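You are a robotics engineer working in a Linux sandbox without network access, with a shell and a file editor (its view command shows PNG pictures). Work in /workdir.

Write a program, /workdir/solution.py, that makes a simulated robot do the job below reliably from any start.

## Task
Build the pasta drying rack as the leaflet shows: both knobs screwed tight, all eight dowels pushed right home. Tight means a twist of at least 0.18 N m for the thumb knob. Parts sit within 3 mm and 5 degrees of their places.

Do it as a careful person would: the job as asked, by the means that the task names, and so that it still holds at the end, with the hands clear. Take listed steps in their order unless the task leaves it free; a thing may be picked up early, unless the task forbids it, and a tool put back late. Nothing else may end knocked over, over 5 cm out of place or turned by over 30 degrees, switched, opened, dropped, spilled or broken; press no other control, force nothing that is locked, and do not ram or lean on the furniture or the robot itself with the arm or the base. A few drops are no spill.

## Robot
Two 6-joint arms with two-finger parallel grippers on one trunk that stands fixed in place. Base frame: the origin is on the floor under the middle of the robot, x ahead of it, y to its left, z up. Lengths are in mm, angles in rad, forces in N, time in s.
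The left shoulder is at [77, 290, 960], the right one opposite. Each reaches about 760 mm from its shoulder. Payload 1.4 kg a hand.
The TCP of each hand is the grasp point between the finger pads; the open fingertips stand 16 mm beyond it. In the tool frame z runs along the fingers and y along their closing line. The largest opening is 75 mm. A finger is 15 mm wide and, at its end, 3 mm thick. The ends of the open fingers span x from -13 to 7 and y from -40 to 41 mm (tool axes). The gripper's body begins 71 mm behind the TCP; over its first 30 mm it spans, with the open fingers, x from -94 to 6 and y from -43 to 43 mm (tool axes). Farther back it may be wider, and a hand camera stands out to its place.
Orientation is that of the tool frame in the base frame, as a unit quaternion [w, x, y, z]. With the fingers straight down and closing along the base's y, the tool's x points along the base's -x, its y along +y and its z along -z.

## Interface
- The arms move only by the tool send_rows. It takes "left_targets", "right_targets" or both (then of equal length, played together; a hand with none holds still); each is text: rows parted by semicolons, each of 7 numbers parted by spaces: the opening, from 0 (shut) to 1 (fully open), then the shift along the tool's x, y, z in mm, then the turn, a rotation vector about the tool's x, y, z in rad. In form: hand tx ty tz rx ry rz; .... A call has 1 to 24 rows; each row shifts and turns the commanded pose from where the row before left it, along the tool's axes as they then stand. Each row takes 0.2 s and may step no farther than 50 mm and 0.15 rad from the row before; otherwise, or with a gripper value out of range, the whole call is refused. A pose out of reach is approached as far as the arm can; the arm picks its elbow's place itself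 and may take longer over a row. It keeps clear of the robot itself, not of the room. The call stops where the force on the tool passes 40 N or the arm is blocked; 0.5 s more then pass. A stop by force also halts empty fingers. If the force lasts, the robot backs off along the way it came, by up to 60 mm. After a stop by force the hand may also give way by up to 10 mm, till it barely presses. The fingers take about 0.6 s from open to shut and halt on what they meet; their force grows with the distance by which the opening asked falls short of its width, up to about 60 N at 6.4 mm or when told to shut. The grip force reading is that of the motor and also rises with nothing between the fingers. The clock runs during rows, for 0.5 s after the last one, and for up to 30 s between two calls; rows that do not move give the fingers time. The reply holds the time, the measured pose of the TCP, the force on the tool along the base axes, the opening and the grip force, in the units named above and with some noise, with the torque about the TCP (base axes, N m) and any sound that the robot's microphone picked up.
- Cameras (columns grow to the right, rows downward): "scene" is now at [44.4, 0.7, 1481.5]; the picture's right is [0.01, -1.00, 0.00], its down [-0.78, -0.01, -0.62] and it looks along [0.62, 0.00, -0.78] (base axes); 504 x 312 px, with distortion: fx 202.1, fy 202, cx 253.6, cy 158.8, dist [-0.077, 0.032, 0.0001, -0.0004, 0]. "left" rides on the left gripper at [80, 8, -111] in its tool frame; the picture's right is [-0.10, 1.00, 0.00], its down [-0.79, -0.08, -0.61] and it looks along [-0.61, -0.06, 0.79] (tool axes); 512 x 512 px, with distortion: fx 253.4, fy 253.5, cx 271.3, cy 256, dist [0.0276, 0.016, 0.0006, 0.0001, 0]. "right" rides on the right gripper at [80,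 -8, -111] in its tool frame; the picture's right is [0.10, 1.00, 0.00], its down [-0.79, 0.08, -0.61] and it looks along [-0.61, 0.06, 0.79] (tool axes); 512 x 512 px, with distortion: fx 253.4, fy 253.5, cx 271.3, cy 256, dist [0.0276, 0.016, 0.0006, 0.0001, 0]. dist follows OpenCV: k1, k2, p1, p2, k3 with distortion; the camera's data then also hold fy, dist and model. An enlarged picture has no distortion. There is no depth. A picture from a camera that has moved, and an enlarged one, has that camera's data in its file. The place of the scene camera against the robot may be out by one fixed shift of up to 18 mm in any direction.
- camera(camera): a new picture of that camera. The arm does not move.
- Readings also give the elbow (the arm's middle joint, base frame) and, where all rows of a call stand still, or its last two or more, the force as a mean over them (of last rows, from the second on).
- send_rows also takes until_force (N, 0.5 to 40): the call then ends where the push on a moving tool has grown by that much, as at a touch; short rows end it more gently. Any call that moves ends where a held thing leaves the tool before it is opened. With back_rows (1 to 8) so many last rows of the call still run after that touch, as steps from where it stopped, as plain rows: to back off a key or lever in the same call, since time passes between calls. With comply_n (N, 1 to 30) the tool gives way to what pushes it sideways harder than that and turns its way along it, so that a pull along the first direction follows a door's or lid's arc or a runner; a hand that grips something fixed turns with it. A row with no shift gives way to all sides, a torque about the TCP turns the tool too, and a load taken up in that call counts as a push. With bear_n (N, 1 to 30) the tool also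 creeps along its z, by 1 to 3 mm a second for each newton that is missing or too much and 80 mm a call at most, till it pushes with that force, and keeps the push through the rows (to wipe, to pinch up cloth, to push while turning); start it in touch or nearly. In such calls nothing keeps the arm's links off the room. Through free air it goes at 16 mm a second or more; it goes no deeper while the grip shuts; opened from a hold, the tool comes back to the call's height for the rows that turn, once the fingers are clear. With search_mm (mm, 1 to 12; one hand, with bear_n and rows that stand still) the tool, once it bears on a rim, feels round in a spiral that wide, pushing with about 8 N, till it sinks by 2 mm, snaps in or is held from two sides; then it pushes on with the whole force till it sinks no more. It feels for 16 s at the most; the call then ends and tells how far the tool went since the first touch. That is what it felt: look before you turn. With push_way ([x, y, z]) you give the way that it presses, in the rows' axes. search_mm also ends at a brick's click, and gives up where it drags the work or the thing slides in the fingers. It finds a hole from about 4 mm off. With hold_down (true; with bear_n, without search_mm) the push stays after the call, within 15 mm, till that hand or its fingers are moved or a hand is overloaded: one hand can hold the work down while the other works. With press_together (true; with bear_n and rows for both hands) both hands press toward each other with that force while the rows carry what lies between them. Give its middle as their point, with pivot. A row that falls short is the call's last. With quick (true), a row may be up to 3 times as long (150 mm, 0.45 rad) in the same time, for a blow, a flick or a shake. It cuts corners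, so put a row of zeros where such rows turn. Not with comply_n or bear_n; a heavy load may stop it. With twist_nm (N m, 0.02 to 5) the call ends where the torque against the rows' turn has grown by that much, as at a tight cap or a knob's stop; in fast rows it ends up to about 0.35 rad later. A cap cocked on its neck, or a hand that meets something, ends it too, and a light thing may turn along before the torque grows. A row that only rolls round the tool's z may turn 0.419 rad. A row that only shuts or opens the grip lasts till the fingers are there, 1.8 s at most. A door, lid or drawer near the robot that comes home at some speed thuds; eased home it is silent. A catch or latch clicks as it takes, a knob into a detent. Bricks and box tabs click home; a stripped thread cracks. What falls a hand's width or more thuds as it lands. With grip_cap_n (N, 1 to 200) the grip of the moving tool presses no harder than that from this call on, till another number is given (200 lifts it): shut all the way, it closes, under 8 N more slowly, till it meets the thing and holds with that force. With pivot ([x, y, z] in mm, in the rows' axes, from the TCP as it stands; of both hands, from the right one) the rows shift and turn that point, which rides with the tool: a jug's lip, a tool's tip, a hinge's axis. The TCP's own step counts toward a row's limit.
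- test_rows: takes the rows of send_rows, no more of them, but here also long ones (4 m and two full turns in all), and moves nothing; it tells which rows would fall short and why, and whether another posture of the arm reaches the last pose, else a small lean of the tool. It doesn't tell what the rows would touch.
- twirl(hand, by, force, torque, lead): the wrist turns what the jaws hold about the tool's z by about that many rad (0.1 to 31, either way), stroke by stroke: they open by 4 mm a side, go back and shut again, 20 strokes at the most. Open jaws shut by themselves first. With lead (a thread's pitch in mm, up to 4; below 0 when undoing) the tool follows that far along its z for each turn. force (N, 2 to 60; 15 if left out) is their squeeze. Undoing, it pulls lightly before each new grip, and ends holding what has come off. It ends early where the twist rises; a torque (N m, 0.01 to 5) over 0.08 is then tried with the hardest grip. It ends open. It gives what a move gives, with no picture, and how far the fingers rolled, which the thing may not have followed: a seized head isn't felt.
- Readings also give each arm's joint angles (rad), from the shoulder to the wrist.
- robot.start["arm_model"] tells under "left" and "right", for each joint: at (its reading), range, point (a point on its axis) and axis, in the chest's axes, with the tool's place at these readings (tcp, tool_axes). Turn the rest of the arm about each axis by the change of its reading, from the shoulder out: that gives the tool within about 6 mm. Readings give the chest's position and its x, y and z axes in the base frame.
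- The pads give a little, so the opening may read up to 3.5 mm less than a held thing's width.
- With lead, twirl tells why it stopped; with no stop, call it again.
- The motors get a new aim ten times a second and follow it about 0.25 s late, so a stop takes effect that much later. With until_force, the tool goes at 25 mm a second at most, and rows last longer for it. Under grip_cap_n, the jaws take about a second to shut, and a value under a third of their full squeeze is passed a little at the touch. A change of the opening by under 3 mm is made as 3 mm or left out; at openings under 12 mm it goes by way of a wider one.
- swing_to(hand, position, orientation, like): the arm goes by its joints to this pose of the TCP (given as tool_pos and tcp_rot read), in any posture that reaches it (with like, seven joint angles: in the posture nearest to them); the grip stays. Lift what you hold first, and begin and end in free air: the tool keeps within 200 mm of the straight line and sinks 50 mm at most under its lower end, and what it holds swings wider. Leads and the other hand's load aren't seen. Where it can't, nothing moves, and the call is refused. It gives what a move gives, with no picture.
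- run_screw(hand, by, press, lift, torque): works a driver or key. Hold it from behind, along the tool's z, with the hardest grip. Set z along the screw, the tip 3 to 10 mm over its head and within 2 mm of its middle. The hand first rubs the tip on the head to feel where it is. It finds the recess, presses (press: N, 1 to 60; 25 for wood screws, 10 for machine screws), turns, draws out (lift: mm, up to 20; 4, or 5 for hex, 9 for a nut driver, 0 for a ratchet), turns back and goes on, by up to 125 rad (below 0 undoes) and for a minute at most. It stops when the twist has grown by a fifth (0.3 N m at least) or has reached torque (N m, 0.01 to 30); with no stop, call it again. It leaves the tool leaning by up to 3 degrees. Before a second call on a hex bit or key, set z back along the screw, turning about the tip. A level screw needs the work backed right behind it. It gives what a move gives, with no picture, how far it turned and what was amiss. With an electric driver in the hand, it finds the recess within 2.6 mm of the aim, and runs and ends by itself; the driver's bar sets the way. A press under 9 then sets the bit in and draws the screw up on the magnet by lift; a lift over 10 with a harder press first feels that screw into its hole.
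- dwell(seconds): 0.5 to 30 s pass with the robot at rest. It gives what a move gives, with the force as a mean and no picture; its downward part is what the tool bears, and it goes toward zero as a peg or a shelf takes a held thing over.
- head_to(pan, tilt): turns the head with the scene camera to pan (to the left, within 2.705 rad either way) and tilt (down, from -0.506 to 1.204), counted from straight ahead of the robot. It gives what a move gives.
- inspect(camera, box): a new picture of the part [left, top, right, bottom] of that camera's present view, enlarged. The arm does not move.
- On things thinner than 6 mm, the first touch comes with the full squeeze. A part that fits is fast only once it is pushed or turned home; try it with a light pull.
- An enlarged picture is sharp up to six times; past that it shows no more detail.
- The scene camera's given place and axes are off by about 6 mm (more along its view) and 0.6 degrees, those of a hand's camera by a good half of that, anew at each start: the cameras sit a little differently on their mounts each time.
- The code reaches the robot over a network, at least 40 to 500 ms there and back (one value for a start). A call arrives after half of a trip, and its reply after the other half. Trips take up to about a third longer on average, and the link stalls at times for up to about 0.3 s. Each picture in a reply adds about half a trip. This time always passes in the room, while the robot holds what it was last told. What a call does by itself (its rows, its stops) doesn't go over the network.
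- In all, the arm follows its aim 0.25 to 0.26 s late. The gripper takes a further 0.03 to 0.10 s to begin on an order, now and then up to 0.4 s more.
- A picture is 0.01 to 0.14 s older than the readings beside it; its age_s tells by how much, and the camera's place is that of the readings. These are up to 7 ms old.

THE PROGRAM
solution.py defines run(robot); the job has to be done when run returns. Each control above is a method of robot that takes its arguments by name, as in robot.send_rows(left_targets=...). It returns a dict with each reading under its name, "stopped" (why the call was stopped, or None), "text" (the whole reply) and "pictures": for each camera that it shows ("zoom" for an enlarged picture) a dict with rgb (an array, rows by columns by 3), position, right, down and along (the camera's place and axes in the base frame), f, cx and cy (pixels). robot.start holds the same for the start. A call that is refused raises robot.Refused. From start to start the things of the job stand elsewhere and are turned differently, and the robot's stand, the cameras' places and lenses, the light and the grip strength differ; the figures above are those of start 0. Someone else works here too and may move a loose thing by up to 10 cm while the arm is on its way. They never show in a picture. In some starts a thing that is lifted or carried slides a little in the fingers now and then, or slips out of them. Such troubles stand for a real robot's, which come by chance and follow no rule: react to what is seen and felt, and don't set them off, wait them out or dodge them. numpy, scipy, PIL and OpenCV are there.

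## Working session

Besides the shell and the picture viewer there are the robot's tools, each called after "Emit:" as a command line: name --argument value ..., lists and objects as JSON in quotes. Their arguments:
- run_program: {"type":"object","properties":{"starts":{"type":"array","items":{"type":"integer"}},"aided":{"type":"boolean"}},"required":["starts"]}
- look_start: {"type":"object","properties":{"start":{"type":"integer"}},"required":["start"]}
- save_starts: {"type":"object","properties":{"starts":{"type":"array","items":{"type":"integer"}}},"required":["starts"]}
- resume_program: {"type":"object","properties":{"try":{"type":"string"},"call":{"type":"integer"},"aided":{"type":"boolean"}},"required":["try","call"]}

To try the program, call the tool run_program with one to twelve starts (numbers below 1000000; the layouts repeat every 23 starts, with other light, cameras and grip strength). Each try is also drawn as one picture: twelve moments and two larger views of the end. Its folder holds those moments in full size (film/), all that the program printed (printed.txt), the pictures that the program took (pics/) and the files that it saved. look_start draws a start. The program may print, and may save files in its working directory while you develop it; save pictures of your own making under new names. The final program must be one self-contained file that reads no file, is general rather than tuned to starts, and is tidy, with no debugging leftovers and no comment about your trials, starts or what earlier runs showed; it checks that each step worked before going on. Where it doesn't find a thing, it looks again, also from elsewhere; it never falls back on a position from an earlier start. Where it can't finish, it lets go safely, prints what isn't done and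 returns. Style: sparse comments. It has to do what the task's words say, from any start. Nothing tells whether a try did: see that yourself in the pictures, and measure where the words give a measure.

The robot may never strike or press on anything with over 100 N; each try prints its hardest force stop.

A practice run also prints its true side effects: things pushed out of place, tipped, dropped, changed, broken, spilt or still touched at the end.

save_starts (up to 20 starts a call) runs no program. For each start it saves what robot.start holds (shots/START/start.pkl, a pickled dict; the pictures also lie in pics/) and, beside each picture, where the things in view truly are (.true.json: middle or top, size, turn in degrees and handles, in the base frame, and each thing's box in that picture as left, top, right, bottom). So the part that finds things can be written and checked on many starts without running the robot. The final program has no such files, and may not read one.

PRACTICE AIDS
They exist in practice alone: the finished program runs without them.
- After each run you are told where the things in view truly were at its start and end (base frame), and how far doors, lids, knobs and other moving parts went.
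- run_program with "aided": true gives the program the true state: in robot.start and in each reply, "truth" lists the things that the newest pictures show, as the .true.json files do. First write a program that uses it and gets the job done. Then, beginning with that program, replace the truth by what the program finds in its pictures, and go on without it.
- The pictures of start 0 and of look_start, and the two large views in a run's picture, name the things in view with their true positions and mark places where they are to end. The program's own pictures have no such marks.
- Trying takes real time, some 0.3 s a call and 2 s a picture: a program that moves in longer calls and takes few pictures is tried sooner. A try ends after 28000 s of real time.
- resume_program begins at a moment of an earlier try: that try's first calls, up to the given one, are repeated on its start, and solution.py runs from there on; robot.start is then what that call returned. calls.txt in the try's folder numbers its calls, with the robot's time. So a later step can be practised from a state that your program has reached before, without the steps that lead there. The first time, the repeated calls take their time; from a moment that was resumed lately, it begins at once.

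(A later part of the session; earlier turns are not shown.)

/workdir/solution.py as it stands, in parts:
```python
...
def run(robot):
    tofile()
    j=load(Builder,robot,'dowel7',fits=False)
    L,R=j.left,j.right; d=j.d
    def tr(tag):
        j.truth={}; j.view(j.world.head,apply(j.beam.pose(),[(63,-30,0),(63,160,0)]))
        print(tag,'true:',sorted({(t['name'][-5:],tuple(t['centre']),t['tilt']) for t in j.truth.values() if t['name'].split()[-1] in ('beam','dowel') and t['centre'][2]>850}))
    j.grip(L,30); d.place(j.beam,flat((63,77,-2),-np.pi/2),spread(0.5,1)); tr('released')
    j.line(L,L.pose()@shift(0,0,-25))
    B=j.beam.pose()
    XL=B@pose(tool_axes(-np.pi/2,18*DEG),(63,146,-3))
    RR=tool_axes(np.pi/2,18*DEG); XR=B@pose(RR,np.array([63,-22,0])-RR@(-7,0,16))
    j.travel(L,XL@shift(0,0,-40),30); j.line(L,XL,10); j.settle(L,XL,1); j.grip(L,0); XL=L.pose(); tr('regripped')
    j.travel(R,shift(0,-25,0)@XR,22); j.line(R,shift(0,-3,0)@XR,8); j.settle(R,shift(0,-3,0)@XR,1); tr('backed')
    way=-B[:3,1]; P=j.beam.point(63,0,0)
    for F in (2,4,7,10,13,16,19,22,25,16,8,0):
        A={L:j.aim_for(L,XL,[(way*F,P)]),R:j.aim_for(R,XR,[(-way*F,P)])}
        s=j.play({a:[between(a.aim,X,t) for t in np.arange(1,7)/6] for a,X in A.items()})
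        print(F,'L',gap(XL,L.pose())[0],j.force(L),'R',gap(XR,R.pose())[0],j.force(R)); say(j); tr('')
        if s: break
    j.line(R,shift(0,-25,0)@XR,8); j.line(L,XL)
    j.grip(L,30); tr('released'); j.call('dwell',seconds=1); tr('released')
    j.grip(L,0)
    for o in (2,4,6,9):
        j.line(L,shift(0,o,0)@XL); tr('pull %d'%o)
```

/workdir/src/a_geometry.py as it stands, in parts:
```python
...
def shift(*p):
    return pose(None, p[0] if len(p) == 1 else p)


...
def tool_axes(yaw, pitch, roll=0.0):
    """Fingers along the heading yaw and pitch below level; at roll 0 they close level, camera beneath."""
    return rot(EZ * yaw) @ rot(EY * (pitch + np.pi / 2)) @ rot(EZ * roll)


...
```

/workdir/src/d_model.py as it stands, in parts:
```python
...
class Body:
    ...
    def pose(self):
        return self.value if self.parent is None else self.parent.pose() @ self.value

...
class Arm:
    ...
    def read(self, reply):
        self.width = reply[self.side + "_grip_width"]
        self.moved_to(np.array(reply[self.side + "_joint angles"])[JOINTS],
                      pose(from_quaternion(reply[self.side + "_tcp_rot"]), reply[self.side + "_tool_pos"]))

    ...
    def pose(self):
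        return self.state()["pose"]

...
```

```bash
cd /workdir; cat runs/035_start7/log.txt | sed "s/'//g" | cut -c1-260; tail -5 runs/035_start7/printed.txt
```

```text
LOADED dowel7 call 537 t 735.9 robot t 737.4
released true: [( beam, (400.0, 28.0, 957.0), 0), (dowel, (463.0, 105.0, 955.0), 92)]
    j.travel(L,XL@shift(0,0,-40),30); j.line(L,XL,10); j.settle(L,XL,1); j.grip(L,0); XL=L.pose(); tr('regripped')
    ~~~~~~~~^^^^^^^^^^^^^^^^^^^^^^^^
  File "/workdir/src/g_motion.py", line 178, in travel
    raise Trouble(f"out of the {arm.side} arm's reach")
g_motion.Trouble: out of the left arm's reach
```

```bash
cd /workdir; python3 - <<'E'
s=open('solution.py').read()
s=s.replace("XL=B@pose(tool_axes(-np.pi/2,18*DEG),(63,146,-3))","XL=B@pose(rot(EY*-50*DEG)@tool_axes(-np.pi/2,25*DEG),(63,142,-3)); print(L.ik(XL)[1],L.ik(XL@shift(0,0,-40))[1])")
s=s.replace("RR=tool_axes(np.pi/2,18*DEG);","RR=rot(EY*-50*DEG)@tool_axes(np.pi/2,25*DEG);")
open('solution.py','w').write(s)
E
```

```text
(no output)
```

Emit:
resume_program --try "033_start7" --call 537 --aided true

```text
start 7: the program ran to its end; ended at 807 s after 53 calls; force stops 0; side effects: pasta dowel is still touched; picture: runs/036_start7/film.png
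truly, at the start (base frame, mm): pasta rack foot middle [460.0, 38.0, 762.0], turned -90.0 degrees; pasta rack post middle [541.0, -91.0, 864.0], turned -90.0 degrees; pasta rack post middle [541.0, -171.0, 864.0], turned -90.0 degrees; pasta rack beam middle [459.0, 193.0, 767.0], turned -90.0 degrees; drying dowel middle [323.0, 337.0, 766.0], turned -180.0 degrees; drying dowel middle [363.0, 338.0, 766.0], turned -180.0 degrees; drying dowel middle [403.0, 338.0, 766.0], turned -180.0 degrees; drying dowel middle [443.0, 338.0, 766.0], turned -180.0 degrees; drying dowel middle [327.0, -263.0, 766.0], turned -180.0 degrees; drying dowel middle [367.0, -262.0, 766.0], turned -180.0 degrees; drying dowel middle [407.0, -262.0, 766.0], turned -180.0 degrees; drying dowel middle [447.0, -262.0, 766.0], turned -180.0 degrees; thumb knob middle [445.0, -124.0, 760.0], turned 164.0 degrees; thumb knob middle [303.0, -111.0, 760.0], turned -24.0 degrees; blue work board middle [440.0, 38.0, 754.0], turned -90.0 degrees
truly, at the end (base frame, mm): pasta rack foot middle [400.0, 28.0, 762.0], turned -90.0 degrees; pasta rack post middle [500.0, 32.0, 866.0], turned -91.0 degrees; pasta rack post middle [300.0, 29.0, 866.0], turned -90.0 degrees; pasta rack beam middle [400.0, 32.0, 957.0], turned -89.0 degrees; drying dowel middle [323.0, 337.0, 766.0], turned -180.0 degrees; drying dowel middle [363.0, 338.0, 766.0], turned -180.0 degrees; drying dowel middle [403.0, 338.0, 766.0], turned -180.0 degrees; drying dowel middle [464.0, 111.0, 955.0], turned 143.0 degrees; drying dowel middle [327.0, -263.0, 766.0], turned -180.0 degrees; drying dowel middle [367.0, -262.0, 766.0], turned -180.0 degrees; drying dowel middle [407.0, -262.0, 766.0], turned -180.0 degrees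; drying dowel middle [447.0, -262.0, 766.0], turned -180.0 degrees; thumb knob middle [500.0, 35.0, 981.0], turned -12.0 degrees; thumb knob middle [303.0, -111.0, 760.0], turned -24.0 degrees; blue work board middle [440.0, 38.0, 754.0], turned -90.0 degrees; pasta rack leaflet middle [753.0, 162.0, 873.0], turned -97.0 degrees
```

```bash
cd /workdir; cat runs/036_start7/log.txt | sed "s/'//g" | cut -c1-260; tail -5 runs/036_start7/printed.txt
```

```text
LOADED dowel7 call 537 t 735.9 robot t 737.4
released true: [( beam, (400.0, 28.0, 957.0), 0), (dowel, (463.0, 105.0, 955.0), 92)]
0.30819007748115756 0.22890382364830505
regripped true: [( beam, (400.0, 28.0, 957.0), 0), (dowel, (464.0, 105.0, 956.0), 91)]
backed true: [( beam, (400.0, 28.0, 957.0), 0), (dowel, (464.0, 105.0, 956.0), 91)]
2 L [ 1.46 -2.23 -1.56] [-0.2  4.5  1.9] R [-0.86  0.32  0.84] [ 1.5 -2.1  2.3]
   >> clock: 761.7 | left joints allow a turn about the tools z of: [0.349, -3.84] | right joints allow a turn about the tools z of: [3.316, -0.873]
 true: [( beam, (401.0, 27.0, 957.0), 0), (dowel, (465.0, 104.0, 955.0), 92)]
4 L [ 3.04 -2.65 -2.11] [1.5 7.5 2.3] R [-0.46 -0.13  1.25] [-0.2 -3.9  0.2]
   >> clock: 764.4 | left joints allow a turn about the tools z of: [0.349, -3.84] | right joints allow a turn about the tools z of: [3.316, -0.873]
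 true: [( beam, (401.0, 26.0, 957.0), 0), (dowel, (466.0, 104.0, 955.0), 92)]
7 L [ 2.84 -2.91 -2.18] [-1.7  7.5  0.9] R [-0.61  0.19  1.42] [-1.2 -8.3 -1.7]
   >> clock: 767.0 | left joints allow a turn about the tools z of: [0.349, -3.84] | right joints allow a turn about the tools z of: [3.316, -0.873]
 true: [( beam, (401.0, 26.0, 957.0), 0), (dowel, (466.0, 104.0, 955.0), 92)]
10 L [ 2.84 -3.   -2.21] [-4.7  7.9  0.5] R [-1.1   0.4   1.24] [ -2.3 -10.8  -1. ]
   >> clock: 769.7 | left joints allow a turn about the tools z of: [0.349, -3.84] | right joints allow a turn about the tools z of: [3.316, -0.873]
 true: [( beam, (401.0, 26.0, 957.0), 0), (dowel, (466.0, 104.0, 955.0), 92)]
13 L [ 2.39 -3.41 -2.67] [-1.  13.8  1.6] R [-1.16  0.82  1.29] [ -2.7 -12.3  -1. ]
   >> clock: 772.4 | left joints allow a turn about the tools z of: [0.349, -3.84] | right joints allow a turn about the tools z of: [3.316, -0.873]
 true: [( beam, (401.0, 26.0, 957.0), 0), (dowel, (466.0, 104.0, 955.0), 92)]
16 L [ 3.17 -3.45 -2.13] [-1.1 15.6  0. ] R [-1.09  1.04  1.64] [ -2.1 -15.8   0.6]
   >> clock: 775.0 | left joints allow a turn about the tools z of: [0.349, -3.84] | right joints allow a turn about the tools z of: [3.316, -0.873]
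 true: [( beam, (401.0, 27.0, 957.0), 0), (dowel, (466.0, 104.0, 955.0), 92)]
19 L [ 3.14 -4.03 -2.23] [-1.9 18.1  0.5] R [-1.3   1.56  1.76] [ -2. -19.  -1.]
   >> clock: 777.7 | left joints allow a turn about the tools z of: [0.524, -3.84] | right joints allow a turn about the tools z of: [3.142, -0.873]
 true: [( beam, (401.0, 27.0, 957.0), 0), (dowel, (466.0, 104.0, 955.0), 92)]
22 L [ 3.1 -4.  -2.5] [ 0.8 22.7  1.1] R [-1.32  2.3   1.95] [ -3.5 -25.4   0.1]
   >> clock: 780.3 | left joints allow a turn about the tools z of: [0.524, -3.84] | right joints allow a turn about the tools z of: [3.142, -0.873]
 true: [( beam, (401.0, 27.0, 957.0), 0), (dowel, (466.0, 104.0, 954.0), 92)]
25 L [ 3.43 -4.02 -2.96] [-1.8 23.2  0.7] R [-1.52  2.41  2.55] [ -0.5 -23.5  -3.2]
   >> clock: 782.9 | left joints allow a turn about the tools z of: [0.524, -3.84] | right joints allow a turn about the tools z of: [3.142, -0.873]
 true: [( beam, (401.0, 27.0, 957.0), 0), (dowel, (466.0, 104.0, 954.0), 93)]
16 L [ 3.31 -4.11 -2.54] [-0.9 15.6  0.8] R [-2.19  2.52  1.45] [ -2.7 -15.2   0.8]
   >> clock: 785.7 | left joints allow a turn about the tools z of: [0.349, -3.84] | right joints allow a turn about the tools z of: [3.142, -0.873]
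 true: [( beam, (401.0, 27.0, 957.0), 0), (dowel, (466.0, 104.0, 954.0), 92)]
8 L [ 2.98 -4.12 -2.6 ] [-1.9  7.9  0.9] R [-1.67  2.11  1.16] [-5.  -9.5 -1.9]
   >> clock: 788.3 | left joints allow a turn about the tools z of: [0.349, -3.84] | right joints allow a turn about the tools z of: [3.316, -0.873]
 true: [( beam, (401.0, 27.0, 957.0), 0), (dowel, (466.0, 104.0, 954.0), 92)]
0 L [ 2.91 -3.21 -2.8 ] [0.1 1.4 3.6] R [-0.48  0.41  0.63] [1.1 0.1 0.4]
   >> clock: 791.1 | left joints allow a turn about the tools z of: [0.349, -3.84] | right joints allow a turn about the tools z of: [3.316, -0.873]
 true: [( beam, (400.0, 27.0, 957.0), 0), (dowel, (466.0, 104.0, 955.0), 92)]
released true: [( beam, (400.0, 27.0, 957.0), 0), (dowel, (465.0, 105.0, 955.0), 92)]
released true: [( beam, (400.0, 27.0, 957.0), 0), (dowel, (465.0, 105.0, 955.0), 92)]
pull 2 true: [( beam, (400.0, 28.0, 957.0), 0), (dowel, (464.0, 106.0, 955.0), 92)]
pull 4 true: [( beam, (400.0, 28.0, 957.0), 0), (dowel, (464.0, 106.0, 955.0), 92)]
pull 6 true: [( beam, (400.0, 31.0, 957.0), 1), (dowel, (464.0, 109.0, 955.0), 92)]
pull 9 true: [( beam, (400.0, 32.0, 957.0), 2), (dowel, (464.0, 111.0, 955.0), 92)]
```

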